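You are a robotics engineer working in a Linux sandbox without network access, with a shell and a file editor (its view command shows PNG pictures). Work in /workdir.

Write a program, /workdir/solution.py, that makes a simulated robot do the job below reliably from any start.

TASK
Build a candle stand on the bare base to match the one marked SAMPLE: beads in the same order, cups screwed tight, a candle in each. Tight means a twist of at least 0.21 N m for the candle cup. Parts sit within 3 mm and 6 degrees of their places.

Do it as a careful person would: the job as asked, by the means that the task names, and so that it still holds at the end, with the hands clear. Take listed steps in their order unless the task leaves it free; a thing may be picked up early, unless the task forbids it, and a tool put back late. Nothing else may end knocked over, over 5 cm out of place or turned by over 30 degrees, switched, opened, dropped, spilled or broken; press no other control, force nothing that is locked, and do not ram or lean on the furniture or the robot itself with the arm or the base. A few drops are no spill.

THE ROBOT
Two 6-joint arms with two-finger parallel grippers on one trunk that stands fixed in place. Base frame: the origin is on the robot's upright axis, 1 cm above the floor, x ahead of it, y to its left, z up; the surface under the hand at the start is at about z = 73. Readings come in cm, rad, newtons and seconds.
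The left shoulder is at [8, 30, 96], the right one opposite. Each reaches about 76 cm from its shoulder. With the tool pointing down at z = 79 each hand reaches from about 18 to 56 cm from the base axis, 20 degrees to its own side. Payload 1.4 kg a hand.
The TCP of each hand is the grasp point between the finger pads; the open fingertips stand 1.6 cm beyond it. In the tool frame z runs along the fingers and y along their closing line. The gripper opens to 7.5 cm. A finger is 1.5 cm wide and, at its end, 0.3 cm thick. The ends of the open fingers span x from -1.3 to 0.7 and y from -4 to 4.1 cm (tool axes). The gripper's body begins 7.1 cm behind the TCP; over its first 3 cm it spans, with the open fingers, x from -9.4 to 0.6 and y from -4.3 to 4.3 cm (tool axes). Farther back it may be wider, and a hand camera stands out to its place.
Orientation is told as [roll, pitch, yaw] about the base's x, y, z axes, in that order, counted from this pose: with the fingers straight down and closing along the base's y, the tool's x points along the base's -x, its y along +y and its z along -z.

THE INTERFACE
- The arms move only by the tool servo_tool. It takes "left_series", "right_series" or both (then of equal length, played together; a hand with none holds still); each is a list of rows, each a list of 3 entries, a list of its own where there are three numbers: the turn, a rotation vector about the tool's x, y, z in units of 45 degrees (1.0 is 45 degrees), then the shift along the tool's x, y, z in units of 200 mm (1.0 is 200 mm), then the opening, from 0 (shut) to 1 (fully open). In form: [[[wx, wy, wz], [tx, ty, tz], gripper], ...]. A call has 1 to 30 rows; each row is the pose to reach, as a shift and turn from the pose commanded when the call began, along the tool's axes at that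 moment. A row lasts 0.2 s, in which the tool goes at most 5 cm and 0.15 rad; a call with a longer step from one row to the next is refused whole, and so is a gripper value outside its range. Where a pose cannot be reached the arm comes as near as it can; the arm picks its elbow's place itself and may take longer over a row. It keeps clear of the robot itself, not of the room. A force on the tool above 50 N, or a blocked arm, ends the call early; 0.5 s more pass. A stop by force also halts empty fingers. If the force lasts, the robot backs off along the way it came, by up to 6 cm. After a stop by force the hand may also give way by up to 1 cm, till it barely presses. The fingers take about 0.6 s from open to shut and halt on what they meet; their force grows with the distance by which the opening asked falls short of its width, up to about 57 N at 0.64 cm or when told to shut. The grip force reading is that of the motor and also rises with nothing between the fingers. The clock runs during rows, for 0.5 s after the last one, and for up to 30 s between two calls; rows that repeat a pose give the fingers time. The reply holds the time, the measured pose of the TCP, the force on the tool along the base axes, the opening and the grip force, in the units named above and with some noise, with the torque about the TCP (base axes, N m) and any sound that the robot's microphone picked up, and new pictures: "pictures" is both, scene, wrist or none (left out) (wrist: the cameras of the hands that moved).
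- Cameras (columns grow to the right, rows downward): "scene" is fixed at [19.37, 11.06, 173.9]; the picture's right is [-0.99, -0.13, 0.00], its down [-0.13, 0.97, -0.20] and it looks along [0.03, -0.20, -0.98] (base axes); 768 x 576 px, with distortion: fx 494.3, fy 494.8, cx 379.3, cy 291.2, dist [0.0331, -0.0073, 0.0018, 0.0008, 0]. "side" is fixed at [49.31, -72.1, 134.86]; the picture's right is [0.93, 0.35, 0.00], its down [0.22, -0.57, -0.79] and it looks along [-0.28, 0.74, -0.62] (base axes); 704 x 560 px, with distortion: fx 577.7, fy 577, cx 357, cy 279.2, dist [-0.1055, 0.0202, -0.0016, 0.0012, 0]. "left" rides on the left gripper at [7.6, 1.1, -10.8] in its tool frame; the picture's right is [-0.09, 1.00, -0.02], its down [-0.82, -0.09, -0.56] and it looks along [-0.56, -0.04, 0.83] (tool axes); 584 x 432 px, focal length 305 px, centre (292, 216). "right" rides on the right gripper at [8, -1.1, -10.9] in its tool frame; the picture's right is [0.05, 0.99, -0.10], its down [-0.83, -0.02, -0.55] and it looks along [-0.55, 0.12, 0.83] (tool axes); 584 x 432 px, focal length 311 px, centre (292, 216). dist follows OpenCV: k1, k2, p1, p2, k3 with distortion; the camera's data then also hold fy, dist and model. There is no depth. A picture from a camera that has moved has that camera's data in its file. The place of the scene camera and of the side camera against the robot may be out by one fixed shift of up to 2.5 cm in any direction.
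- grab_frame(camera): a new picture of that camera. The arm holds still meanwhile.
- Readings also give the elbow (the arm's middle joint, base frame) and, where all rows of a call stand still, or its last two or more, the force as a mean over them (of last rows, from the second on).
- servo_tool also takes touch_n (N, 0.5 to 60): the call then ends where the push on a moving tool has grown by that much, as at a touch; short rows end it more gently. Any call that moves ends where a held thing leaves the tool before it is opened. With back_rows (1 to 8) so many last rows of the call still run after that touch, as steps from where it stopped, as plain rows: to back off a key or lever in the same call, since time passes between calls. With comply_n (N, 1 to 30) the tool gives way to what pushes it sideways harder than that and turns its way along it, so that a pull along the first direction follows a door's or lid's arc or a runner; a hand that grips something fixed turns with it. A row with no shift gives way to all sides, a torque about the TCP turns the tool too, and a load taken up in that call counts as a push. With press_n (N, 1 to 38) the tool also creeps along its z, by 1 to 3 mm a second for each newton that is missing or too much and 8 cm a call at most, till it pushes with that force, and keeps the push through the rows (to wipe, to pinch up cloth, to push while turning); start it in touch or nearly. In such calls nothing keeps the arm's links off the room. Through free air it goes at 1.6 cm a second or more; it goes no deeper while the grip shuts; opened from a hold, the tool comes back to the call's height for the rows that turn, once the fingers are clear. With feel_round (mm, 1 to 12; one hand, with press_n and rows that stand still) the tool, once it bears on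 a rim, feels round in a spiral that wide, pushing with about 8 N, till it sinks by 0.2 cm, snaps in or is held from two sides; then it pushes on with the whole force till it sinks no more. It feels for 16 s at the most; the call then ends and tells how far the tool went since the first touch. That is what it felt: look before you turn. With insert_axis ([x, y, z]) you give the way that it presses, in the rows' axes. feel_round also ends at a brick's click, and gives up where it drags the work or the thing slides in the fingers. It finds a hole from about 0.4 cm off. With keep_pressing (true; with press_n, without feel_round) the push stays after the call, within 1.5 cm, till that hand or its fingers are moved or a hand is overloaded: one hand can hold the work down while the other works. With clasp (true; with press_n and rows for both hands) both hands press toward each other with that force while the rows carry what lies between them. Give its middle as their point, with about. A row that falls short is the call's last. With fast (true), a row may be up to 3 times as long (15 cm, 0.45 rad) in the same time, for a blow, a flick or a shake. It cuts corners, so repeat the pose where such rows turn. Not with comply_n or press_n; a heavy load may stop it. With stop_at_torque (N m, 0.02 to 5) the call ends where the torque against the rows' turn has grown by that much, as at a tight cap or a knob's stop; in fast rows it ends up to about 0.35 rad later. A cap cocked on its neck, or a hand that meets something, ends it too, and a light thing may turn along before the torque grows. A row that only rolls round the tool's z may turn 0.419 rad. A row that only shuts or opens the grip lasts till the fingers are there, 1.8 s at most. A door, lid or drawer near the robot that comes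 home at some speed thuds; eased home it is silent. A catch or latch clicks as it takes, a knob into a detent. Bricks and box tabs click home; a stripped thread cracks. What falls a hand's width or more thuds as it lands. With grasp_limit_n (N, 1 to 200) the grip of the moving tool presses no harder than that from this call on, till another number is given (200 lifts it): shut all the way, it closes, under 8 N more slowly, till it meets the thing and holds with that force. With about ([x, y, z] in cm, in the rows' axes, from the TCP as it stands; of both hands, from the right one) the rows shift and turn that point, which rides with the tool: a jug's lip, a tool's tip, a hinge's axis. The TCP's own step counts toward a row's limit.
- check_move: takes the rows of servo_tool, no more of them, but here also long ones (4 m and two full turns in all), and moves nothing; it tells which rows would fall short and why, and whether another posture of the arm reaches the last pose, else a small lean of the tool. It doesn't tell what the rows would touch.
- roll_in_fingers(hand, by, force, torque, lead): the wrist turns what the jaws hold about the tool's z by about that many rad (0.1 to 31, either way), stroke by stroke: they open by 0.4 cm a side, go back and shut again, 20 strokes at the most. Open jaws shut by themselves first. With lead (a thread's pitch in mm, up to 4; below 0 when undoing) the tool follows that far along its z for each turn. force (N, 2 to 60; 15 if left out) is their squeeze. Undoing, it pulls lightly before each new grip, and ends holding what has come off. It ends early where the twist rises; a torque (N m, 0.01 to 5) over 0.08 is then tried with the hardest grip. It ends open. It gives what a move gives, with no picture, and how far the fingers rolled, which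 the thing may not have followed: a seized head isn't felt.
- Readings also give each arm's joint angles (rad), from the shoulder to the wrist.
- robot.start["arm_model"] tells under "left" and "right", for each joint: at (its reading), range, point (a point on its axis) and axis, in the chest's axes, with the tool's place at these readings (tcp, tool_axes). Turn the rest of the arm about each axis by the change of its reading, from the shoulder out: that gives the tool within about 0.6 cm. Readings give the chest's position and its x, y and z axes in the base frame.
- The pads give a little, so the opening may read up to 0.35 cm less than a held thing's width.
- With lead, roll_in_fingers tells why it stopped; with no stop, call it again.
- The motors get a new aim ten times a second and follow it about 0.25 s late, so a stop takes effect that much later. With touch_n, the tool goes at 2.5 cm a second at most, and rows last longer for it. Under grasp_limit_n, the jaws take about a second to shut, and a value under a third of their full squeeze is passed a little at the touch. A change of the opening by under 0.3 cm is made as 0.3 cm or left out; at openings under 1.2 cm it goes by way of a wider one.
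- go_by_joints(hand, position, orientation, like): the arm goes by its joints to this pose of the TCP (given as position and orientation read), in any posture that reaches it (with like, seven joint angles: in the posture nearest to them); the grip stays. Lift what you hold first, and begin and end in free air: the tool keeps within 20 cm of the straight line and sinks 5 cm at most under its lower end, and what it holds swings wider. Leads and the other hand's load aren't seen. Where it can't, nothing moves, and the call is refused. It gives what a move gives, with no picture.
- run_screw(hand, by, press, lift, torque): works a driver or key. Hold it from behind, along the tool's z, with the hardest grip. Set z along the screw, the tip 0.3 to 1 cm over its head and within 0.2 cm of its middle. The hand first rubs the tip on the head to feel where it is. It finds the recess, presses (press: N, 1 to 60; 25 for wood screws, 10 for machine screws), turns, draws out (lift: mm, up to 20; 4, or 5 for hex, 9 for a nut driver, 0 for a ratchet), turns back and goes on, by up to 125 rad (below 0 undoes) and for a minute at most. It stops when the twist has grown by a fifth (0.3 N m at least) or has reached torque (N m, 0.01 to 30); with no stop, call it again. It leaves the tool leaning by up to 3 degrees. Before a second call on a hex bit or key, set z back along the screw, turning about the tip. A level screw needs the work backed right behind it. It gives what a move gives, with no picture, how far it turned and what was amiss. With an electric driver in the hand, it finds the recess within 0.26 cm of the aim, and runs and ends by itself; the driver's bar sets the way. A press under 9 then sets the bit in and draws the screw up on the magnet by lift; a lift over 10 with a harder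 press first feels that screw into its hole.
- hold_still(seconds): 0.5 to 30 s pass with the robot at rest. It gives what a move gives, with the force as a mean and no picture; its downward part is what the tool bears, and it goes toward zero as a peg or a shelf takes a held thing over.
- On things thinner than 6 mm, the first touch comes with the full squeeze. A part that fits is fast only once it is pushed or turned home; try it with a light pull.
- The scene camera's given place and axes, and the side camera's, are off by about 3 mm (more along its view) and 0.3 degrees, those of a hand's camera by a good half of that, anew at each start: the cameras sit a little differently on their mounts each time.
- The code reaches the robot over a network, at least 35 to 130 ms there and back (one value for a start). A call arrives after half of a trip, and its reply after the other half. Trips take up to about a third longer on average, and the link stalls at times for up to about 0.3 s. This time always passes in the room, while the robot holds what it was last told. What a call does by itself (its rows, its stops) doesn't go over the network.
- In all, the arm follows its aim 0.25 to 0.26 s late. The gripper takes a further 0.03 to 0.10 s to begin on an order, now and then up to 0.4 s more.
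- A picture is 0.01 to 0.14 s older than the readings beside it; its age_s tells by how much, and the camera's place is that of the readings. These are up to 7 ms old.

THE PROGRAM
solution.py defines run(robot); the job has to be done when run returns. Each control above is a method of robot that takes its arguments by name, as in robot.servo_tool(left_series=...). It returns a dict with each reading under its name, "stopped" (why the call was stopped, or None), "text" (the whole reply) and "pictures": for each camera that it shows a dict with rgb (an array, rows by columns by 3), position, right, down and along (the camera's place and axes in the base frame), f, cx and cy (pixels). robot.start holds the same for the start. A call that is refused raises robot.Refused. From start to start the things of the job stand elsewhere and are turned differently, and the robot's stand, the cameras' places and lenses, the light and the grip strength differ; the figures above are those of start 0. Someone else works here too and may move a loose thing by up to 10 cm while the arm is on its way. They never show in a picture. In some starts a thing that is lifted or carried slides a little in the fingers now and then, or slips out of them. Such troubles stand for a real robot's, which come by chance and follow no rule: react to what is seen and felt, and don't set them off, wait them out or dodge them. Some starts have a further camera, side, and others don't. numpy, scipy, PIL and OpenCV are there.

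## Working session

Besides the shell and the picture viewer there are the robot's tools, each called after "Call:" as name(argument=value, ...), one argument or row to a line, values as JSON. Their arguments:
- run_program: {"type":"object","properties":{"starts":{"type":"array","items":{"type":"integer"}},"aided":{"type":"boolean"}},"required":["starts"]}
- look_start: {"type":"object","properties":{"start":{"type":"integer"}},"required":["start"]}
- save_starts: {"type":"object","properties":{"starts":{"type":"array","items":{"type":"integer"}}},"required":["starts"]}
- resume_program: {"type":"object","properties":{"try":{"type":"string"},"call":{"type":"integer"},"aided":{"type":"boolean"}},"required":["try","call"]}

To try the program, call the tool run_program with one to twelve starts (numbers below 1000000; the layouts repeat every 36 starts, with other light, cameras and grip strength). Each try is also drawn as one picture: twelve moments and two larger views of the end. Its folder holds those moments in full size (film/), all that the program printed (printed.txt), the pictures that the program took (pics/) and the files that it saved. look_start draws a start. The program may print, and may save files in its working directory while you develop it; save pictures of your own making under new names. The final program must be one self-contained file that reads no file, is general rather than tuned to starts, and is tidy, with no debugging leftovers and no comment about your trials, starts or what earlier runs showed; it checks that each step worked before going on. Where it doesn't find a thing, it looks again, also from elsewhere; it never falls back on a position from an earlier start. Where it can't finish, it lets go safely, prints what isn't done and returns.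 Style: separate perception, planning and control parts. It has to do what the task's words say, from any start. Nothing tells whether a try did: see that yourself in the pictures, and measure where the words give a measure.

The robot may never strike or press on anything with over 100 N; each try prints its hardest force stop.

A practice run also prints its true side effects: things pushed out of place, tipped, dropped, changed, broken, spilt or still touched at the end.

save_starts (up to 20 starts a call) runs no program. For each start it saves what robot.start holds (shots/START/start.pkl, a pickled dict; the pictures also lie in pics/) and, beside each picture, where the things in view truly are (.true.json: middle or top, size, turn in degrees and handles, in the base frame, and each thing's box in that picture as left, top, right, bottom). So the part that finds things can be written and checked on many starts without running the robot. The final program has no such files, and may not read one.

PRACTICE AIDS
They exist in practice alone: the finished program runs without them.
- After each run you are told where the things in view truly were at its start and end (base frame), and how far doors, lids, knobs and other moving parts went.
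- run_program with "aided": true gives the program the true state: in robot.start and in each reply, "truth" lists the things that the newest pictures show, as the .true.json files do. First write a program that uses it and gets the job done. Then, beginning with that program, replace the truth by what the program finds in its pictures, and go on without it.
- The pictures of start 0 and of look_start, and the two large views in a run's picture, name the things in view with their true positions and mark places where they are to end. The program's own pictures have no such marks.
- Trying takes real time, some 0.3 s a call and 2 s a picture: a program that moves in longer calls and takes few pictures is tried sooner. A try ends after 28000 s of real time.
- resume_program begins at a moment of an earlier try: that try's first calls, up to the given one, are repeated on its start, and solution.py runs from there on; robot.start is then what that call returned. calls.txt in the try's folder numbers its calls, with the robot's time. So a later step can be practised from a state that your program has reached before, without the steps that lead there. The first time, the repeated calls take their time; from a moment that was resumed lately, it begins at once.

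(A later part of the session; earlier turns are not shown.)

```bash
cd /workdir && cat src/d2_scene.py
```

```text
class TableMap:
    """The table from above, put together from many views, in logs of the wood's own colour."""

    CELL = 0.3
    CORNER = np.array([8.0, -55.0])
    SIZE = (290, 430)

    def __init__(self, views, level, on_table):
        """on_table holds points that are known to lie over the table."""
        self.cells = self.CORNER + self.CELL * np.moveaxis(np.indices(self.SIZE), 0, -1)
        known = np.zeros(self.SIZE, np.uint8)
        cv2.fillConvexPoly(known, cv2.convexHull(self.index(on_table)[:, ::-1].astype(np.int32)), 1)
        points = np.dstack([self.cells, np.full(self.SIZE, level)])
        layers = []
        for view in views:
            seen = view.sees(points) & (unit(view.pose.p - points)[..., 2] > 0.4)
            if np.sum(seen * known) > 300:
                tones = np.log(view.colours(points) + 6).astype(np.float32)
                tones -= np.percentile(tones[seen * known > 0], 60, axis=0)
                layers.append(np.where(seen[..., None], tones, np.inf))
        layers = np.sort(layers, axis=0)
        count = np.isfinite(layers[..., 0]).sum(axis=0)
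        tones = np.take_along_axis(layers, (count // 2)[None, :, :, None], axis=0)[0]
        tones[count == 0] = 0
        self.beyond = self.CELL * ndimage.distance_transform_edt(known == 0)
        self.wood = woodness(tones) * (count > 0)
        self.dark = np.clip(-tones[..., 0] / 0.5, 0, 1) * (1 - self.wood)
        self.white = np.clip(tones[..., 2] / 0.4, 0, 1) * (1 - self.wood)

    def index(self, points):
        return (np.asarray(points)[..., :2] - self.CORNER) / self.CELL

    def at(self, layer, points):
        return View.sample(layer, self.index(points)[..., ::-1])

    def wood_round(self, point):
        return np.mean(self.at(self.wood, point + 3.5 * heading(np.arange(24) * 15 * DEG)[:, :2]))

    def find_plates(self, labelled, away_from=None):
        """The likeliest spots of a dark plate with wood round it, with or without a white label."""
        def mean(layer, region):
            return cv2.filter2D(layer, -1, region / region.sum(), borderType=cv2.BORDER_CONSTANT)

        offsets = self.CELL * np.moveaxis(np.mgrid[-47:48, -47:48], 0, -1)
        allowed = plate_distance(away_from, self.cells) > 3 if away_from else 1
        best, yaws = np.zeros(self.SIZE), np.zeros(self.SIZE)
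        for yaw in np.arange(0, 360 if labelled else 180, 4) * DEG:
            x, y = np.moveaxis(offsets @ turn(yaw * UP)[:2, :2], -1, 0)
            out = np.maximum(np.abs(x) - PLATE[0], np.abs(y) - PLATE[1])
            plain = ~((np.abs(x) < 5.5) & (y > 1.5) & labelled)
            score = mean(self.dark, plain & (out < 0)) * mean(self.wood, plain & (out > 0) & (out < 1.8)) * allowed
            if labelled:
                score *= mean(self.white, (np.abs(x) < 4.5) & (np.abs(y - 4.2) < 1.5))
            yaws[score > best] = yaw
            best = np.maximum(best, score)
        peaks = (best > max(0.2, 0.65 * best.max())) & (best == ndimage.maximum_filter(best, 31))
        log('plate', labelled, best[peaks])  #DBG
        return [Spot(xy, yaw) for xy, yaw in zip(self.cells[peaks], yaws[peaks])]

    def clutter(self, explained):
        """Posts (x, y, radius, height) for pale things that aren't explained; wide ones count as tall."""
        mask = ndimage.binary_opening((self.white > 0.5) & ~explained, iterations=2)
        mask = ndimage.binary_fill_holes(ndimage.binary_closing(mask, iterations=5))
        depth = self.CELL * ndimage.distance_transform_edt(mask)
        blobs, count = ndimage.label(mask)
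        small = np.array(ndimage.maximum(depth, blobs, np.arange(count + 1)))[blobs[::5, ::5]] < 4
        deepest = ndimage.maximum_filter(depth, 5)[::5, ::5]
        used = (depth[::5, ::5] > 0) & (deepest < 7)
        return np.c_[self.cells[::5, ::5][used], np.full(used.sum(), 1.1), np.where(small, 4, 4 + 4 * deepest)[used]]


def woodness(tones):
    """1 for the wood's own colour, in light or in shade, down to 0 for any other."""
    light = tones.mean(axis=-1)
    return np.exp(-(norm(tones - light[..., None]) / 0.18) ** 2 - (light / 0.8) ** 2)


def plate_distance(spot, points):
    """How far points lie outside a stand's plate."""
    local = (np.asarray(points)[..., :2] - spot.xy) @ turn(spot.yaw * UP)[:2, :2]
    return norm(np.maximum(np.abs(local) - PLATE[:2], 0))


@dataclass(eq=False)
class Part:
    """A loose part on the table. One that has fallen over is tipped toward its spot's yaw."""
    kind: str
    spot: Spot
    tilt: int = UPRIGHT
    score: float = 1.0

    @property
    def shape(self):
        return Fallen(SHAPES[self.kind], self.tilt, self.spot.yaw) if self.tilt else SHAPES[self.kind]


def ways_to_rest(kinds, fallen=False):
    """Parts of these kinds, at no place yet: upright, or also in each way that they can lie."""
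    ways = [Part(kind, Spot(None)) for kind in kinds]
    for kind in kinds if fallen else ():
        ways += [Part(kind, Spot(None, yaw * DEG), SIDEWAYS) for yaw in range(0, 180 if kind in BEAD_TINTS else 360, 10)]
        ways += [Part(kind, Spot(None), UPSIDE_DOWN)] * (kind == "cup")
    return ways


def in_plain_sight(eye, foot, height, posts):
    """Whether none of the posts (x, y, radius, top) stands between the eye and an upright thing."""
    discs = np.vstack([np.c_[posts[:, :2], foot[2] + share * (posts[:, 3] - foot[2]), posts[:, 2] + 1.0]
                       for share in (0.2, 0.4, 0.6, 0.8, 1.0)])
    return unhidden(foot + np.outer([0.3, 1.0], height * UP), eye, discs[discs[:, 2] < eye[2] + 2]).all()


def cluster(points, radius):
    """Lists of the indices of points that lie together."""
    labels = fclusterdata(points, radius, "distance", method="average") if len(points) > 1 else [1] * len(points)
    return [np.flatnonzero(np.equal(labels, label)) for label in np.unique(labels)]


def common_shift(first, second, most=4.5):
    """The small shift that lays the most groups of the second points on groups of the first."""
    first, second = ([points[members].mean(axis=0) for members in cluster(points, 1.0) if len(members) > 1]
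                     for points in (first, second))
    shifts = [a - b for a in first for b in second if norm(a - b) < most]
    return max(shifts, key=lambda shift: np.sum(norm(shifts - shift) < 1.0) - norm(shift) / most, default=0.0)


def bead_tint(view, centre, stacked):
    """A bead's colour as log r/g and log g/b, or None where the view doesn't show it."""
    rises = (0.0, 0.25) if stacked else (0.3, 0.55, 0.8)
    around = heading(bearing(view.pose.p - centre) + np.linspace(-0.7, 0.7, 7))
    points = np.array([centre + np.sqrt(1.9 - rise ** 2) * around + rise * UP for rise in rises])
    if not view.sees(points).all() or (stacked and unit(view.pose.p - centre)[2] > 0.72):
        return None
    return -np.diff(np.median(np.log(view.colours(points).reshape(-1, 3) + 4), axis=0))


def bead_kinds(views, centres, stacked=False):
    """The kind of each bead (None if unseen), allowing for a colour cast that they share."""
    seen = [[tint for view in views if (tint := bead_tint(view, centre, stacked)) is not None]
            for centre in centres]
    tints = {k: np.median(each, axis=0) for k, each in enumerate(seen) if each}
    cast, kinds = np.zeros(2), {}
    for _ in range(3):
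        kinds = {k: min(BEAD_TINTS, key=lambda kind: norm(tint - cast - BEAD_TINTS[kind]))
                 for k, tint in tints.items()}
        cast = np.median([cast] + [tint - BEAD_TINTS[kinds[k]] for k, tint in tints.items()], axis=0)
    return [kinds.get(k) for k in range(len(centres))]


class Scene:
    """What is known of the table: the loose parts, the base with its stacks, and the sample."""

    FULL = [["pearl"] * count + ["cup", "candle"] for count in ROD_BEADS]  # any full stand, by its shape
    STANDING = ways_to_rest(("pearl", "cup", "candle"))  # one bead stands for all

    def __init__(self, chains, table):
        self.calibration = Calibration(chains, table)
        self.parts, self.stacks = [], [[] for _ in ROD_BEADS]
        self.base = self.sample = self.map = self.clutter = self.room = None
        self.on_table, self.recent = [], []

    @property
    def table(self):
        return self.calibration.table

    @property
    def scale(self):
        return self.calibration.scale

    def foot(self, spot):
        return np.r_[spot.xy, self.table]

    def pose_of(self, part):
        lie = Fallen(SHAPES[part.kind], part.tilt, part.spot.yaw).pose
        return Pose(lie.R, self.foot(part.spot) + self.scale * lie.p)

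    def on_stand(self, spot, points):
        return self.calibration.frame(spot).to_world(self.scale * np.asarray(points))

    def _spot_tops(self, views, ways, least):
        """(view, pixel of the top's middle, way) of all that looks like a part resting in one of these ways."""
        tops = []
        for view in views:
            rated = []
            for way in ways:
                for foot in spot_standing(view, way.shape, self.table, self.scale):
                    foot, match = match_standing(view, way.shape, foot, self.scale)
                    if match.score > least and match.seen > 0.8:
                        rated.append((match.score, view.project(foot + self.scale * way.shape.height * UP), way))
            tops += [(view, pixel, way) for score, pixel, way in rated
                     if not any(other > score and norm(at - pixel) < 8 for other, at, _ in rated)]
        return tops

    def _places(self, tops):
        """Where the tops stand on the table; a third number keeps the ways of resting far apart."""
        ways = [way for _, _, way in tops]
        return np.reshape([np.r_[view.on_level(pixel, self.table + self.scale * way.shape.height)[:2], 99 * ways.index(way)]
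                           for view, pixel, way in tops], (-1, 3))

    def calibrate(self, views):
        """A first calibration from the loose parts: of each hand alone, then of both together."""
        tops = self._spot_tops(views, self.STANDING, 0.42)
        if len(tops) < 20:
            raise Setback("too few parts were seen")
        right = np.array([view.hand == "right" for view, _, _ in tops])
        for radius, together in ((2.5, False), (2.0, False), (2.0, True), (1.5, True), (1.0, True)):
            places = self._places(tops)
            shift = common_shift(places[~right], places[right]) if together else 50 * UP
            self.calibration.sightings = {}
            for members in cluster(places + right[:, None] * shift, radius):
                spot = Spot(places[members, :2].mean(axis=0))
                for view, pixel, way in (tops[k] for k in members if len(members) > 1):
                    self.calibration.note_point(view, spot, way.shape.height * UP, pixel)
            self.calibration.adjust(5)
            for view in views:
                self.calibration.aim(view)
        self.calibration.sightings = {}

    def in_view(self, view, part):
        sight = view.pose.p - self.foot(part.spot)
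        return view.sees(self.foot(part.spot) + part.shape.height * UP) and norm(sight) < max(30, 2.5 * sight[2])

    def sight_part(self, view, part, reach=0.3, keep=True):
        """How well the view shows the part at its spot, or None if that is out of sight."""
        foot, top = self.foot(part.spot), part.shape.height * UP
        if not self.in_view(view, part):
            return None
        found, match = match_standing(view, part.shape, foot, self.scale, reach)
        if match.seen < 0.75:
            return None
        score = match.score if norm(found - foot) < reach + max(0.15, 0.008 * norm(view.pose.p - foot)) else 0.0
        if keep and score > 0.4:
            error = 0.4 if part.kind in BEAD_TINTS else 0.7
            self.calibration.note_point(view, part.spot, top, view.project(found + self.scale * top), error)
        return score

    def sight_stand(self, view, spot, stacks, reach=0.3):
        """How well the view shows a stand at its spot, or None if that is out of sight."""
        frame = self.calibration.frame(spot)
        outline = stand_outline(stacks, frame.to_local(view.pose.p) / self.scale)

        def outline_at(change):
            return outline.placed(Pose(turn(change[3] * UP) @ frame.R, frame.p + change[:3]),
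                                  self.scale + change[4])

        if view.trace(outline_at(np.zeros(5)))[2].sum() < 0.6:
            return None
        match = match_outline(view, outline_at, [reach + 0.2, reach + 0.2, 0.2, 0.05 * reach, 0.03 * reach],
                              reach * view.focal / norm(frame.p - view.pose.p))
        if match.score > 0.35:
            used = match.weights > 0.3 * outline.weights
            normals = match.normals[used] * 2.5 * np.sqrt(match.weights[used, None])
            self.calibration.note(view, Sighting(spot, outline.points[used], match.pixels[used], normals))
        return match.score

    def _rate(self, views, parts):
        """Scores the parts by how well the views show them. One that stands upright is preferred."""
        scores = [[self.sight_part(view, part, 0.15, keep=False) for part in parts] for view in views]
        for part, column in zip(parts, zip(*scores)):
            column = [score for score in column if score is not None]
            part.score = (sum(column) + 0.2) / (len(column) + 1) - 0.04 * bool(part.tilt)
        return sorted(parts, key=lambda part: -part.score)

    def _find_parts(self, views, tops):
        """All parts that the views agree on, the clearest first."""
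        places, found = self._places(tops), []
        for members in cluster(places, 0.7):
            way = tops[members[0]][2]
            found.append(replace(way, spot=Spot(np.median(places[members, :2], axis=0), way.spot.yaw)))
        parts = []
        for part in self._rate(views, found):
            if part.score > 0.285 and all(norm(part.spot.xy - other.spot.xy) > 2.5 for other in parts):
                parts.append(part)
        beads = [part for part in parts if part.kind in BEAD_TINTS]
        centres = [self.foot(bead.spot) + bead.shape.height / 2 * UP for bead in beads]
        for bead, kind in zip(beads, bead_kinds(views, centres)):
            bead.kind = kind
        return [part for part in parts if part.kind]

    def search_stand(self, views, spot, stacks, reach=1.25, step=0.25):
        """The score and the spot, near a rough one, at which a stand's edges fit the views best."""
        steps = np.arange(-reach, reach + step / 2, step)
        shifts = np.array([(x, y, 0.0) for x in steps for y in steps])
        swings = np.linspace(-0.085, 0.085, 2 * int(0.7 * reach / step) + 1) * reach
        scores, total = np.zeros((len(swings), len(shifts))), 0.1 * len(views)
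        frame = self.calibration.frame(spot)
        for view in views:
            outline = stand_outline(stacks, frame.to_local(view.pose.p) / self.scale)
            for k, swing in enumerate(swings):
                placed = outline.placed(Pose(turn(swing * UP) @ frame.R, frame.p), self.scale)
                if (shown := view.trace(placed)[2].sum()) > 0.6:
                    scores[k] += view.rate_shifts(placed, shifts)
                    total += shown / len(swings)
        k, n = np.unravel_index(scores.argmax(), scores.shape)
        if len(views) > 1: log('stand %.2f' % (scores.max() / total))  #DBG
        return scores.max() / total, Spot(spot.xy + shifts[n, :2], spot.yaw + swings[k])

    def _find_stand(self, views, stacks, labelled, away_from=None):
        spots = self.map.find_plates(labelled, away_from)
        if self.base and not labelled:  # the base's ends look alike, so the smaller turn is taken
            spots = [Spot(spot.xy, self.base.yaw + wrap(spot.yaw - self.base.yaw, np.pi)) for spot in spots]
        rated = [self.search_stand(views, spot, stacks) for spot in spots]
        score, spot = max(rated, key=lambda pair: pair[0], default=(0, None))
        if score < (0.17 if labelled else 0.25):
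            return None
        for reach in (0.8, 0.3):
            for view in views:
                self.sight_stand(view, spot, stacks, reach)
            self.calibration.adjust()
        return spot

    def survey(self, views, may_lie=()):
        """Finds the parts, the base, the sample and the clutter anew. Some kinds of parts may lie."""
        for view in list(self.calibration.sightings):
            self.calibration.forget(view)
        for view in views:
            self.calibration.aim(view)
        tops, self.recent = self._spot_tops(views, self.STANDING, 0.33), []
        first = self._find_parts(views, tops)
        for view, part in itertools.product(views, first):
            self.sight_part(view, part)
        self.on_table += [part.spot.xy for part in first if part.score > 0.42]
        self.map = TableMap(views, self.table + PLATE[2], np.array(self.on_table))
        sample = self._find_stand(views, self.FULL, labelled=True)
        base = self._find_stand(views, self.stacks, labelled=False, away_from=sample)
        if not (sample and base):
            raise Setback("the base and the sample weren't both found")
        self.sample, self.base = sample, base
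        tops += self._spot_tops(views, ways_to_rest(sorted(may_lie), fallen=True), 0.4)
        self.parts = [part for part in self._find_parts(views, tops)
                      if (part.score > 0.42 or self.map.wood_round(part.spot.xy) > 0.4)
                      and min(plate_distance(stand, part.spot.xy) for stand in (sample, base)) > 0.8]
        for part in self.parts:
            part.spot = next((each.spot for each in first if norm(each.spot.xy - part.spot.xy) < 0.3), part.spot)
        movable = plate_distance(self.base, self.map.cells) < 2
        for part in self.parts:
            movable |= norm(self.map.cells - part.spot.xy) < (4.5 if part.kind == "candle" else 3.2)
        self.clutter = self.map.clutter(movable | (plate_distance(self.sample, self.map.cells) < 4))
        wood = cv2.GaussianBlur(self.map.wood, (0, 0), 1.5)
        bare = np.where(self.map.beyond < 2, movable | (wood > 0.4), (wood > 0.65) & (self.map.beyond < 14))
        bare |= plate_distance(self.base, self.map.cells) < 1.5
        self.room = self.map.CELL * ndimage.distance_transform_edt(bare).astype(np.float32)

    def read_sample(self, views):
        """The kinds of beads on each of the sample's rods, from the bottom up."""
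        seats = [seat_of(rod, level) for rod, count in enumerate(ROD_BEADS) for level in range(count)]
        kinds = iter(bead_kinds(views, self.on_stand(self.sample, seats + ROUND_BEAD.height / 2 * UP), True))
        return [[next(kinds) for _ in range(count)] for count in ROD_BEADS]

    def sight_stacked(self, view, rod, level, kind):
        """How well the view shows a part of that kind in its seat on the base."""
        seat = self.on_stand(self.base, seat_of(rod, level))
        found, match = match_standing(view, SHAPES[kind], seat, self.scale, 0.25)
        return match.score * (match.seen > 0.6) * (norm(found - seat) < 0.35)

    def align(self, view, reach=2.5):
        """Shifts a view sideways so that the known things in it fit best together."""
        outlines = [outline_of(part.shape, Pose(np.eye(3), self.foot(part.spot)), self.scale, view, 16)
                    for part in self.parts if self.in_view(view, part)]
        for spot, stacks in ((self.base, self.stacks), (self.sample, self.FULL)):
            if spot:
                frame = self.calibration.frame(spot)
                outlines.append(stand_outline(stacks, frame.to_local(view.pose.p) / self.scale).placed(frame, self.scale))
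        steps = np.arange(-reach, reach + 0.01, 0.1)
        shifts = np.array(list(itertools.product(steps, steps))) @ view.pose.R[:, :2].T
        votes = -0.02 * norm(shifts)
        for outline in outlines:
            if (shown := view.trace(outline)[2].sum()) > 0.6:
                rates = np.maximum(view.rate_shifts(outline, shifts) / max(shown, 1.5) - 0.15, 0)
                votes += ndimage.maximum_filter(rates.reshape(len(steps), -1), 5).ravel() + 0.3 * rates
        log('   align', shifts[np.argmax(votes)], '%.2f' % votes.max())  #DBG
        view.pose = view.pose.shifted(-shifts[np.argmax(votes)])

    def update(self, view, new_posture, base_shift=0.0, pivot=None):
        """Takes in a new view of the things that are known. Returns how well each one showed.

        A touch may have moved the base by base_shift, and turned it clockwise about the rod pivot.
        """
        if new_posture:
            self.align(view)
        if base_shift:
            guesses = [self.base]
            if pivot is not None:
                axis = self.on_stand(self.base, ROD_FEET[pivot])[:2]
                guesses += [Spot(axis + turn(angle * UP)[:2, :2] @ (self.base.xy - axis), self.base.yaw + angle)
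                            for angle in np.arange(-7, -50, -7) * DEG]
            score, spot = max((self.search_stand([view], guess, self.stacks, base_shift, 0.1) for guess in guesses),
                              key=lambda pair: pair[0])
            self.base = spot if score > 0.15 else self.base
        scores = {part: self.sight_part(view, part, 0.6) for part in self.parts}
        if self.base:
            scores[self.base] = self.sight_stand(view, self.base, self.stacks, 0.2 if base_shift else 0.5)
        self.sight_stand(view, self.sample, self.FULL, 0.5)
        self.recent.append(view)
        if len(self.recent) > 20:
            self.calibration.forget(self.recent.pop(0))
        self.calibration.adjust(3 if new_posture else 2, trusted=view)
        return scores

    def posts(self, leave_out=()):
        """Everything that stands on the table, as upright posts (x, y, radius, top)."""
        posts = [np.r_[part.spot.xy, self.scale * part.shape.radius, self.scale * part.shape.top]
                 for part in self.parts if part not in leave_out]
        plate = [(x, y, 1.5, PLATE[2]) for x in np.linspace(-10.4, 10.4, 10) for y in (-2.6, 0, 2.6)]
        stands = {self.sample: plate + [(x, 4.6, 2.2, 3.5) for x in (-3.5, 0, 3.5)]
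                  + [(x, 0, 2.2, tip + 7.5) for x, tip in zip(ROD_FEET[:, 0], ROD_TIPS)]}
        if self.base and self.base not in leave_out:
            stands[self.base] = list(plate)
            for rod in set(range(len(ROD_BEADS))) - set(leave_out):
                stands[self.base].append((ROD_FEET[rod, 0], 0, 0.7, ROD_TIPS[rod]))
                stands[self.base] += [(ROD_FEET[rod, 0], 0, SHAPES[kind].radius, seat_of(rod, level)[2] + SHAPES[kind].top)
                                      for level, kind in enumerate(self.stacks[rod])]
        for spot, local in stands.items():
            posts += [np.r_[self.on_stand(spot, (x, y, 0))[:2], self.scale * radius, self.scale * top]
                      for x, y, radius, top in local]
        return np.vstack([posts, self.clutter]) + [0, 0, 0, self.table]
```

```bash
cd /workdir && cat src/e_planning.py; cat dev/exp_lay.py dev/live.py dev/build.py
```

```text
# ======================================================================================
# Planning
# ======================================================================================

BUILD_REACH = 47.0  # how far from its shoulder a hand takes a part with the fingers straight down
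ROD_REACH = (46.0, 43.0, 46.0)  # the same for the work on each rod
NEAREST = 17.0
LONGEST_PASS = 6.6  # how far a bead can be led down a rod before the rod's tip nears the gripper's body

# height of the grip on the part, and how far beyond the TCP that point lies between the pads
GRIP_POINTS = {"crystal": (1.06, 0.75), "pearl": (1.06, 0.75), "metal": (1.06, 0.75),
               "cup": (1.8, 0.35), "candle": (4.5, 0.4), "base": (ROD_TIPS[1] - 2.2, 0.4)}
SQUEEZES = {"crystal": 25, "pearl": 25, "metal": 25, "cup": 30, "candle": 30}  # N


@functools.lru_cache(maxsize=8)
def finger_balls(opening):
    """Points (x, y, z, radius 0) on the fingers, in the tool frame."""
    profile = ((1.6, -0.6), (0.6, -1.2), (-0.4, -2.0), (-1.5, -3.0), (-2.6, -4.0), (-4.3, -6.5), (-5.4, -10.0))
    return np.array([(x, side * (opening / 2 + y), z, 0.0) for z, back in profile
                     for x in np.linspace(back, 0.55, int(2.6 - 0.7 * back))
                     for y in (0.0, 0.3 + 0.38 * (1.6 - z)) for side in (-1, 1)])


def body_balls(mount):
    """Balls (x, y, z, radius) round the gripper's body, its camera and the wrist, in the tool frame."""
    balls = [(x, y, -7.6, 2.0) for x in (-0.8, -3.2, -5.6, -8.0) for y in (-3.4, 0.0, 3.4)]
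    balls += [(-9.4, y, -6.0, 0.9) for y in (-3.4, 3.4)]
    balls += [(-4.4, 0.0, z, 3.6) for z in (-11.0, -14.0, -17.0)] + [(x, 0.0, -12.4, 1.0) for x in (1.0, 3.0, 5.0)]
    return np.array(balls + [np.r_[mount.to_world([x, 0.0, -1.2]), 1.55] for x in (-0.9, 0.9)])


def load_balls(kind, scale):
    """Balls round a carried thing, in its own frame."""
    if kind == "base":
        return scale * np.array([(x, y, 0.8, 0.8) for x in np.linspace(-11, 11, 12) for y in np.linspace(-3.3, 3.3, 4)])
    shape = SHAPES[kind]
    rim = shape.radius * heading(np.arange(8) * np.pi / 4)
    return scale * np.array([(x, y, z, 0.0) for x, y, _ in rim for z in (0.0, shape.height)])


def gap_to_posts(balls, posts):
    """The least distance between any ball and any post."""
    near = np.all((posts[:, :2] > balls[:, :2].min(0) - 9) & (posts[:, :2] < balls[:, :2].max(0) + 9), axis=1)
    if not near.any():
        return 9.0
    beside = cdist(balls[:, :2], posts[near, :2]) - posts[near, 2]
    above = balls[:, 2:3] - posts[near, 3]
    gaps = np.hypot(np.maximum(beside, 0), np.maximum(above, 0)) + np.minimum(np.maximum(beside, above), 0)
    return np.min(gaps - balls[:, 3:])


@dataclass
class Load:
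    """What a hand holds, and its pose in the tool frame."""
    kind: str
    pose: Pose

    def laid(self, tilt, scale):
        """A stand-in for the load that stands upright just when the load rests with that tilt."""
        lie = Fallen(SHAPES[self.kind], tilt).pose
        return Load(self.kind, self.pose @ Pose(lie.R, scale * lie.p).inverse())


class ArmPlanner:
    """Chooses poses and routes for one arm. Poses are true ones unless they are called told."""

    def __init__(self, hand, scene, mount):
        self.hand, self.scene = hand, scene
        self.chain = scene.calibration.chains[hand]
        self.body, self.eye = body_balls(mount), mount.p
        self.outward = 1 if hand == "left" else -1

    def told(self, pose):
        return self.scene.calibration.told_pose(self.hand, pose)

    def distance(self, points):
        return norm(np.asarray(points)[..., :2] - self.chain.shoulder[:2])

    def azimuth(self, point):
        return bearing(np.asarray(point)[:2] - self.chain.shoulder[:2])

    def polar(self, azimuth, distance, height, lean=0, yaw=0):
        """A pose told from the shoulder; its angles are degrees away from the other arm."""
        azimuth, yaw = self.outward * DEG * np.array([azimuth, azimuth + yaw])
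        place = self.chain.shoulder * [1, 1, 0] + distance * heading(azimuth) + height * UP
        return Pose(attitude(yaw, lean * DEG, azimuth), place)

    def reaches(self, pose, rise=0.0, slack=0.7):
        """Whether the arm gets to the pose, and to that much above it, with some reach to spare."""
        if self.chain.inverse(pose)[1] < -2.5:
            return False
        told = self.told(pose)
        return (self.chain.reaches(told, slack) and self.chain.reaches(told.shifted(rise * UP), 0.7 * slack)
                and self.gap_to_trunk(told) > 0.8 and self.sees_past_shelf(pose))

    def gap_to_trunk(self, told):
        """How far the hand stays from the arm's own foot and from the shelf that it stands on."""
        balls = np.vstack([self.body, finger_balls(6.0)])
        points = told.to_world(balls[:, :3])
        shelf = np.max((points - self.chain.shelf)[:, ::2], axis=1)
        return np.min(np.minimum(shelf, self.distance(points) - 7.0) - balls[:, 3])

    def sees_past_shelf(self, pose):
        """Whether the hand's camera has the fingertips in view at this pose."""
        eye, tips = pose.to_world([self.eye, [2.0, 0.0, 1.6]]) - self.chain.shelf
        return tips[2] > 0 or eye[0] * tips[2] < tips[0] * eye[2] or eye[0] > 0

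    def drawn_in(self, pose, slack=0.7, margin=0.06):
        """The pose, brought toward the shoulder as far as the arm needs."""
        inward = -heading(self.azimuth(pose.p))
        for pull in np.arange(0, 15, 0.25):
            if self.chain.reaches(pose.shifted(pull * inward), slack, margin):
                return pose.shifted(pull * inward)
        return pose

    def swing(self, start, goal, step=3.5):
        """Poses, a row apart, along an arc about the shoulder."""
        axis = self.chain.shoulder * [1, 1, 0]
        ends = []
        for pose in (start, goal):
            back = turn(-self.azimuth(pose.p) * UP)
            ends.append(np.r_[self.azimuth(pose.p), turn_vector(back @ pose.R @ TOOL_DOWN), back @ (pose.p - axis)])
        change = ends[1] - ends[0]
        length = np.hypot(change[0] * max(ends[0][4], ends[1][4]), norm(change[4:]))
        count = int(max(length / step, (abs(change[0]) + norm(change[1:4])) / 0.125)) + 1
        return [Pose(turn(v[0] * UP), axis) @ Pose(turn(v[1:4]) @ TOOL_DOWN, v[4:])
                for v in np.linspace(*ends, count + 1)[1:]]

    def clearance(self, poses, opening, posts, load=None):
        """The least room that the arm and its load have at these poses."""
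        on_tool = [self.body, finger_balls(opening)]
        if load:
            balls = load_balls(load.kind, self.scene.scale)
            on_tool.append(np.c_[load.pose.to_world(balls[:, :3]), balls[:, 3]])
        on_tool, least = np.vstack(on_tool), 9.0
        for pose in poses:
            joints = self.chain.forward(self.chain.inverse(pose)[0])[2]
            links = np.vstack([np.linspace(joints[2], joints[3], 7), joints[4]])
            balls = np.vstack([np.c_[pose.to_world(on_tool[:, :3]), on_tool[:, 3]], np.c_[links, np.full(8, 4.0)]])
            over_table = np.min((balls[:, 2] - balls[:, 3])[:len(self.body)]) - self.scene.table
            least = min(least, gap_to_posts(balls, posts), over_table + 0.4)
        return least

    def route(self, start, goal, opening, load=None):
        """The two ends of the lowest swing from over the start to over the goal that is clear."""
        posts, rated = self.scene.posts(), []
        for height in np.arange(min(start.p[2], goal.p[2], self.scene.table + 27), self.scene.table + 28, 1.5):
            ends = [self.drawn_in(pose.shifted(max(height - pose.p[2], 0) * UP)) for pose in (start, goal)]
            rated.append((self.clearance([ends[0]] + self.swing(*ends, step=2.0), opening, posts, load), ends))
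            if rated[-1][0] > 1.8:
                break
        return max(rated, key=lambda pair: pair[0])[1]

    def outlook(self, point, height=20.0):
        """A pose from which the camera has a point of the table well in view."""
        azimuth = self.azimuth(point)
        for lean, short in ((0, 5), (0, 9), (10, 12), (18, 16), (18, 22), (18, 30)):
            distance = max(self.distance(point) - short, 20)
            pose = self.polar(self.outward * azimuth / DEG, distance, self.scene.table + height, lean)
            if self.reaches(pose, rise=1.0):
                break
        return pose

    def grip_pose(self, kind, foot, yaw, lean, stretch=0.0):
        """With stretch (0 to 1), the grip moves out to the very ends of the fingers."""
        height, depth = GRIP_POINTS[kind]
        if stretch:
            depth += stretch * (1.4 + 0.35 * SHAPES[kind].radius - depth)
        axes = attitude(yaw, lean)
        return Pose(axes, foot + self.scene.scale * height * UP - axes @ [-0.1, 0.0, depth])

    def grasps(self, kind, foot, opening, posts, leans, stretch=0.0):
        """Poses from which an upright thing can be taken, the best first."""
        rated = []
        for lean in leans:
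            for yaw in np.arange(-105, 106, 15) if lean < 15 else np.arange(-50, 51, 10):
                pose = self.grip_pose(kind, foot, self.azimuth(foot) + yaw * DEG, lean * DEG, stretch)
                if self.reaches(pose, 2.0, 0.25 if stretch else 0.7):
                    room = self.clearance([pose, pose.shifted(2.5 * UP)], opening, posts)
                    if room > 0.25:
                        hidden = sum(not in_plain_sight(pose.to_world(self.eye) + rise * UP, foot, GRIP_POINTS[kind][0], posts)
                                     for rise in (0, 7))
                        rated.append((abs(lean) / 10 + abs(yaw) / 100 + hidden - 3 * min(room, 1.2), room, pose))
            if any(room > 0.9 for _, room, _ in rated):
                break
        return [pose for _, _, pose in sorted(rated, key=lambda entry: entry[0])]

    def fallen_grasps(self, part, righting):
        """Poses from which a fallen part can be taken across its axis, the best first.

        For righting it, the hand leans so far one way that a quarter turn leaves it leaning the other.
        """
        scene, (height, depth) = self.scene, GRIP_POINTS[part.kind]
        point = scene.pose_of(part).to_world(scene.scale * height * UP)
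        point[2] = max(point[2], scene.table + 1.35)
        opening, posts, rated = opening_for(part.kind, scene.scale), scene.posts([part]), []
        if righting:
            choices = [(0, -lean) for lean in (35, 31, 27, 23)] + [(180, lean) for lean in (55, 51, 47, 43)]
        else:
            slants = (0, 25, -25) if part.kind in BEAD_TINTS else (0,)
            choices = [(end + slant, lean) for lean in (0, 15, 30, 45) for slant in slants for end in (0, 180)]
        for yaw, lean in choices:
            axes = attitude(part.spot.yaw + yaw * DEG, lean * DEG)
            pose = Pose(axes, point - axes @ [-0.1, 0.0, max(depth, 0.55)])
            if self.reaches(pose, 2.0) and (room := self.clearance([pose, pose.shifted(2.5 * UP)], opening, posts)) > 0.3:
                rated.append((len(rated) / 10 - min(room, 0.8), pose))
        return [pose for _, pose in sorted(rated, key=lambda pair: pair[0])]

    def placings(self, load, foot, yaws):
        """Tool poses, by the yaw from the azimuth in degrees, that stand the load upright on foot.

        The load is tipped a little where the hand would otherwise come lower than its foot.
        """
        heights = load.pose.to_local(self.body[:, :3])[:, 2] - self.body[:, 3]
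        side = np.sign(self.body[np.argmin(heights), 0])
        up = turn([0.0, side * np.clip(heights.min() / 12, -0.2, 0.0), 0.0]) @ load.pose.R[:, 2]
        ahead = unit(np.cross([0.0, 1.0, 0.0], up))
        level = np.array([ahead, np.cross(up, ahead), up])
        axes = {yaw: turn((self.azimuth(foot) + yaw * DEG) * UP) @ level for yaw in yaws}
        return {yaw: Pose(R, foot - R @ load.pose.p) for yaw, R in axes.items()}

    def placing(self, load, foot, opening, posts, rise=2.0):
        """The best tool pose that stands the load upright on foot, or None."""
        rated = [(min(self.clearance([pose, pose.shifted(rise * UP)], opening, posts), 1.8) - abs(yaw) / 200, pose)
                 for yaw, pose in self.placings(load, foot, np.arange(-105, 106, 15)).items()
                 if self.reaches(pose, rise)]
        room, pose = max(rated, key=lambda pair: pair[0], default=(0, None))
        return pose if room > 0.1 else None

    def _room_on_rod(self, load, rod, yaws):
        """The hand's room at each yaw while it sets the load on a rod; below 0 if out of reach."""
        scene = self.scene
        level = ROD_BEADS[rod] if load.kind == "cup" else len(scene.stacks[rod])
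        mouth, seat = scene.on_stand(scene.base, [mouth_of(rod, level), seat_of(rod, level)])
        way, posts = min(mouth[2] - seat[2], LONGEST_PASS), scene.posts([rod])
        posts = posts[posts[:, 3] > scene.table + 1.1 * PLATE[2]]
        opening, rooms = opening_for(load.kind, scene.scale), []
        for pose in self.placings(load, mouth, yaws).values():
            q = self.chain.inverse(self.told(pose))[0]
            lowest = self.chain.forward(q + 38 * self.chain.give(q))[0] if load.kind == "cup" else pose.shifted(-way * UP)
            within = self.reaches(pose, 0.5 if load.kind == "cup" else 2.5, 0.4) and self.gap_to_trunk(lowest) > 1.0
            rooms.append(self.clearance([pose, pose.shifted(-way * UP)], opening, posts) if within else -9.0)
        return np.array(rooms)

    def stacking_yaw(self, load, rod):
        yaws = np.arange(-90, 91, 15)
        return yaws[np.argmax(np.minimum(self._room_on_rod(load, rod, yaws), 2.0) - np.abs(yaws) / 100)]

    def stroke_range(self, load, rod):
        """The first and last yaw of the longest turn that the hand can give a cup."""
        yaws = np.arange(100, -101, -10)
        runs = ndimage.label(self._room_on_rod(load, rod, yaws) > 1.0)[0]
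        longest = yaws[runs == 1 + np.argmax(np.bincount(runs, minlength=2)[1:])]
        return (longest[0], longest[-1]) if len(longest) > 4 else None


def opening_for(kind, scale):
    """The opening at which the fingers pass round a thing."""
    return 3.0 if kind == "base" else 2 * scale * SHAPES[kind].radius + 1.9


def plan_grasp(planner, part, leans=(0,), stretch=0.0):
    scene = planner.scene
    if part.tilt:
        return None
    return next(iter(planner.grasps(part.kind, scene.foot(part.spot), opening_for(part.kind, scene.scale),
                                    scene.posts([part]), leans, stretch)), None)


def free_places(builder, helper, part, keep_off=None):
    """Points on the bare table where the builder can take a part from above, the best first."""
    scene = builder.scene
    cells, room = scene.map.cells[::4, ::4].reshape(-1, 2), scene.room[::4, ::4].ravel()
    usable = (room > 3.0) & (builder.distance(cells) < BUILD_REACH - 1.5) & (builder.distance(cells) > NEAREST)
    usable &= cells[:, 0] > builder.chain.shelf[0] + 6.5
    if keep_off:
        usable &= plate_distance(keep_off, cells) > 4.5
    cells, posts = cells[usable], scene.posts([part])
    space = np.min(cdist(cells, posts[:, :2]) - posts[:, 2] - 0.15 * (posts[:, 3] - scene.table), axis=1)
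    cost = (norm(cells - part.spot.xy) + 1.5 * np.maximum(helper.distance(cells) - 50, 0)
            - 8 * np.minimum(space, 5.0) - 3 * np.minimum(room[usable], 6.0))
    order = np.argsort(cost)
    return [np.r_[xy, scene.table] for xy in cells[order][space[order] > 2.8]]


def ways_to_take(helpers, part):
    """Yields (helper, grasp, the part as it is taken, its tilt when put down), the best first."""
    if part.tilt == UPRIGHT:
        leans = (0, 10, -12, -25, 20, 28, 35, 42, 48, 52, 55, 57, 59)
        for stretch, helper, first in itertools.product((0.0, 0.25, 0.5, 0.75, 1.0), helpers, (0, 4, 6)):
            if grasp := plan_grasp(helper, part, leans[first:], stretch):
                yield helper, grasp, part, UPRIGHT
        return
    for righting, helper in itertools.product((True, False), helpers):
        free_yaws = helper.azimuth(part.spot.xy) + np.array([0, 30, -30, 180, 150, 210, 60, -60, 90, -90]) * DEG
        lying_yaws = part.spot.yaw + np.pi * np.arange(1 + (part.kind in BEAD_TINTS))
        for yaw in free_yaws if part.tilt == UPSIDE_DOWN else lying_yaws:
            same = replace(part, spot=Spot(part.spot.xy, yaw))
            for grasp in helper.fallen_grasps(same, righting)[:3]:
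                yield helper, grasp, same, part.tilt - SIDEWAYS * righting


def plan_fetch(planners, builder, part, keep_off=None):
    """How to bring a part where the builder can take it from above, or None.

    That is the hand, its grasp, the yaw by which the part is taken, the place, and the tilt there.
    """
    scene = builder.scene
    opening, posts = opening_for(part.kind, scene.scale), scene.posts([part])
    helpers = sorted(planners.values(), key=lambda each: each.distance(part.spot.xy) - 4 * (each is builder))
    for helper, grasp, taken, tilt in ways_to_take(helpers, part):
        load = Load(part.kind, grasp.inverse() @ scene.pose_of(taken)).laid(tilt, scene.scale)
        within = (place for place in free_places(builder, helper, part, keep_off)
                  if any(helper.chain.reaches(pose, 1.0) for pose in helper.placings(load, place, (0, 60, -60)).values()))
        for place in itertools.islice(within, 0, 60, 3):
            if helper.placing(load, place, opening, posts) and builder.grasps(part.kind, place, opening, posts, [0]):
                return helper.hand, grasp, taken.spot.yaw, place, tilt
    return None


def rods_in_reach(planner, spot, spare=0.0):
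    distances = planner.distance(planner.scene.on_stand(spot, ROD_FEET))
    return np.all((distances < np.array(ROD_REACH) - spare) & (distances > NEAREST + 4 + spare))


def base_sites(planners):
    """(builder, spot) for the places at which the base can be worked on, the best first."""
    scene = planners["left"].scene
    rim = plate_outline().points[::4, :2]
    parts = np.array([part.spot.xy for part in scene.parts]).reshape(-1, 2)
    cells, rated = scene.map.cells[::4, ::4].reshape(-1, 2), []
    posts = scene.posts([scene.base])
    tall = posts[posts[:, 3] > scene.table + 9]

    def elbow_room(spot):
        return np.min(cdist(scene.on_stand(spot, ROD_FEET)[:, :2], tall[:, :2]) - tall[:, 2])

    for planner in planners.values():
        fetching = 1.5 * np.sum(planner.distance(parts) > BUILD_REACH)
        if rods_in_reach(planner, scene.base) and elbow_room(scene.base) > 7:
            rated.append((fetching - 100, planner, scene.base))
        for swing, xy in itertools.product(np.arange(-70, 71, 10), cells[np.abs(planner.distance(cells) - 34) < 8]):
            spot = Spot(xy, scene.base.yaw + swing * DEG)
            if not rods_in_reach(planner, spot, 1.5):
                continue
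            room = scene.map.at(scene.room, xy + rim @ turn(spot.yaw * UP)[:2, :2].T).min()
            if room > 0.6 and elbow_room(spot) > 9:
                gaps = plate_distance(spot, parts)
                crowding = 25 * np.sum(gaps < 3.3) + 2 * np.sum(np.clip(5.5 - gaps, 0, 2.2))
                rated.append((fetching + crowding + 0.5 * norm(xy - scene.base.xy) + abs(swing) / 10
                              - 4 * min(room, 3), planner, spot))
    return [entry[1:] for entry in sorted(rated, key=lambda entry: entry[0])]


def plan_base_move(planners, site):
    """(hand, grasp on the middle rod) from which a hand can set the base on the site, or None."""
    scene = planners["left"].scene
    start, end = scene.calibration.frame(scene.base), scene.calibration.frame(site)
    for lean, planner in itertools.product((0, 10, 20, 28, 35, 42, 48), planners.values()):
        for grasp in planner.grasps("base", start.p, opening_for("base", 1), scene.posts([1]), [lean]):
            if planner.reaches(end @ start.inverse() @ grasp, rise=4.0):
                return planner.hand, grasp
    return None
import sys; sys.path.insert(0,'/workdir/dev')
import live
from live import *
def lay(j,part,tilt,rng):
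    sc=j.scene; pl=min(j.planners.values(),key=lambda p:p.distance(part.spot.xy)); op=opening_for(part.kind,sc.scale); posts=sc.posts([part])
    if part.tilt==0:
        g=plan_grasp(pl,part,(-32,))
        if g is None: return None
        part.spot.yaw=bearing(g.R[:,0])
    else:
        point=sc.pose_of(part).to_world(sc.scale*1.6*UP); ax=attitude(part.spot.yaw+np.pi,-38*DEG); g=Pose(ax,point-ax@[-.1,0,.6])
        if not pl.reaches(g): ax=attitude(part.spot.yaw,56*DEG); g=Pose(ax,point-ax@[-.1,0,.7])
        if not pl.reaches(g): return None
    load=Load(part.kind,g.inverse()@sc.pose_of(part)).laid(tilt,sc.scale)
    for place in free_places(pl,pl,part):
        if (pl.distance(place)>42 or part.kind!='cup' or tilt==180) and pl.placing(load,place,op,posts): break
    else: return None
    P('LAY',part.kind,tilt,place); a=j.use(pl.hand); a.pick(part,g)
    old=pl.placings; want=rng.choice([-60,-30,0,30,60])
    if part.kind!='cup' and pl.reaches(q:=old(load,place,[want])[want],2) and pl.clearance([q],op,posts)>.3: pl.placings=lambda l,f,y:old(l,f,[want])
    try: a.put(place,tilt)
    except Setback as e: P('PUT',e)
    pl.__dict__.pop('placings',None)
    return sc.parts[-1]
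def body(r):
    j=Job(r); j.survey(); rng=np.random.default_rng(startno())
    for kind,tilts in (('metal',[90]),('pearl',[90]),('crystal',[90]),('candle',[90]),('cup',[90,180]),('cup',[90])):
        for part in sorted([p for p in j.scene.parts if p.kind==kind and not p.tilt],key=lambda p:min(q.distance(p.spot.xy) for q in j.planners.values())):
            try:
                q=lay(j,part,90,rng)
                if q and len(tilts)>1: lay(j,q,180,rng)
            except Setback as e:
                P('FAILED',e); q=1; j.active.withdraw(95)
                if j.active.load: return
            if q: break
    j.survey(); S.probe('step',j)
def run(robot): live.main(robot,body)
import sys; sys.path.insert(0,'/workdir/dev')
from harness import *
S=load('built.py')
from S import *
View.__getstate__=lambda s:{k:v for k,v in s.__dict__.items() if k not in('rgb','clear')}
def job_for(r):
    '''a fresh job, or the checkpoint named in /workdir/dev/resume.txt'''
    if not r.start['t']: return Job(r)
    run,n=open('/workdir/dev/resume.txt').read().split(); j=pickle.load(open('/workdir/runs/%s/ck%s.pkl'%(run,n),'rb')); j.body.robot=r; r.n=int(n)
    j.survey=lambda:j.__dict__.pop('survey')
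    return j
def main(robot,body=None):
    r=Rec(robot); vf=open('views.pkl','wb'); prev={}
    def probe(what,*a):
        if what=='look':
            arm,v,scores=a; sc=arm.scene
            low=['%s%s %.2f'%(p.kind[:3],np.round(p.spot.xy).astype(int),s) for p,s in scores.items() if p is not sc.base and s is not None and s<.3]
            b=scores.get(sc.base)
            P('   look #%d'%r.n,'base',b if b is None else '%.2f'%b,'n',sum(s is not None for s in scores.values()),'play',v.true_tool.p-sc.calibration.true_pose(arm.hand,v.tool).p,'tb %.2f sc %.3f'%(sc.table,sc.scale),*low)
            pickle.dump(dict(n=r.n,hand=arm.hand,pose=v.pose,true_tool=v.true_tool,load=arm.load,table=sc.table,scale=sc.scale,base=sc.base,sample=sc.sample,stacks=sc.stacks,parts=sc.parts,fn=[f.name for f in traceback.extract_stack()[-5:-1]]),vf); vf.flush()
        if what=='cup':
            w=a[1]; h=w.arm.hand; T=r.last.get('truth') or []; T=T['things'] if isinstance(T,dict) else T
            c=min([t for t in T if 'cup' in t['name']],key=lambda t:norm(w.arm.pose.p-t['centre']),default=None); b=[t for t in T if 'bare' in t['name']]
            P('   cup #%d'%r.n,a[0],'%.0f d %.1f dz %.2f'%(w.angle/DEG,w.depth,w.arm.pose.p[2]-w.start.p[2]),r.last[h+'_force'],r.last[h+'_wrist_torque'][2],*(['T',c['centre'][2],c['yaw'],c['tilt']] if c else []),*([b[0]['centre'][:2],b[0]['yaw'],b[0]['tilt']] if b else []))
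        if what=='step':
            j=a[0]; j.body.robot=None; rd=j.body.reading; j.body.reading={k:v for k,v in rd.items() if k!='pictures'}
            pickle.dump(j,open('ck%d.pkl'%r.n,'wb')); j.body.robot=r; P('step #%d'%r.n)
        if what=='survey':
            j=a[0]; sc=j.scene
            P('SURVEY #%d'%r.n,len(sc.parts),' '.join('%s%.2f'%(p.kind[:2],p.score)+(' <%d %d %s>'%(p.tilt,p.spot.yaw/DEG,p.spot.xy) if p.tilt else '') for p in sc.parts),'/'.join(''.join((k or '?')[0] for k in w) for w in j.wanted),'tb %.2f sc %.3f'%(sc.table,sc.scale))
    S.probe=probe; t=time.time()
    try: (body or (lambda r:job_for(r).run()))(r)
    except Exception: P(traceback.format_exc()[-1500:])
    P('END calls %d t %.0f real %.0f'%(r.n,r.last['t'],time.time()-t))
import sys,re; sys.path.insert(0,'/workdir/dev')
from harness import source
s=source(); open('/workdir/dev/frozen.py','w').write(s)
final=''.join(l for l in s.splitlines(True) if not l.rstrip().endswith('#DBG'))
compile(final,'final','exec'); assert not re.search(r'(?<![.\w])(log|probe)\(',final)
open('/workdir/dev/final.py','w').write(final)
open('/workdir/solution.py','w').write(final if 'final' in sys.argv else open('/workdir/dev/stub.py').read())
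print(len(final.splitlines()),'lines; long:',[n+1 for n,l in enumerate(final.splitlines()) if len(l)>120])
```

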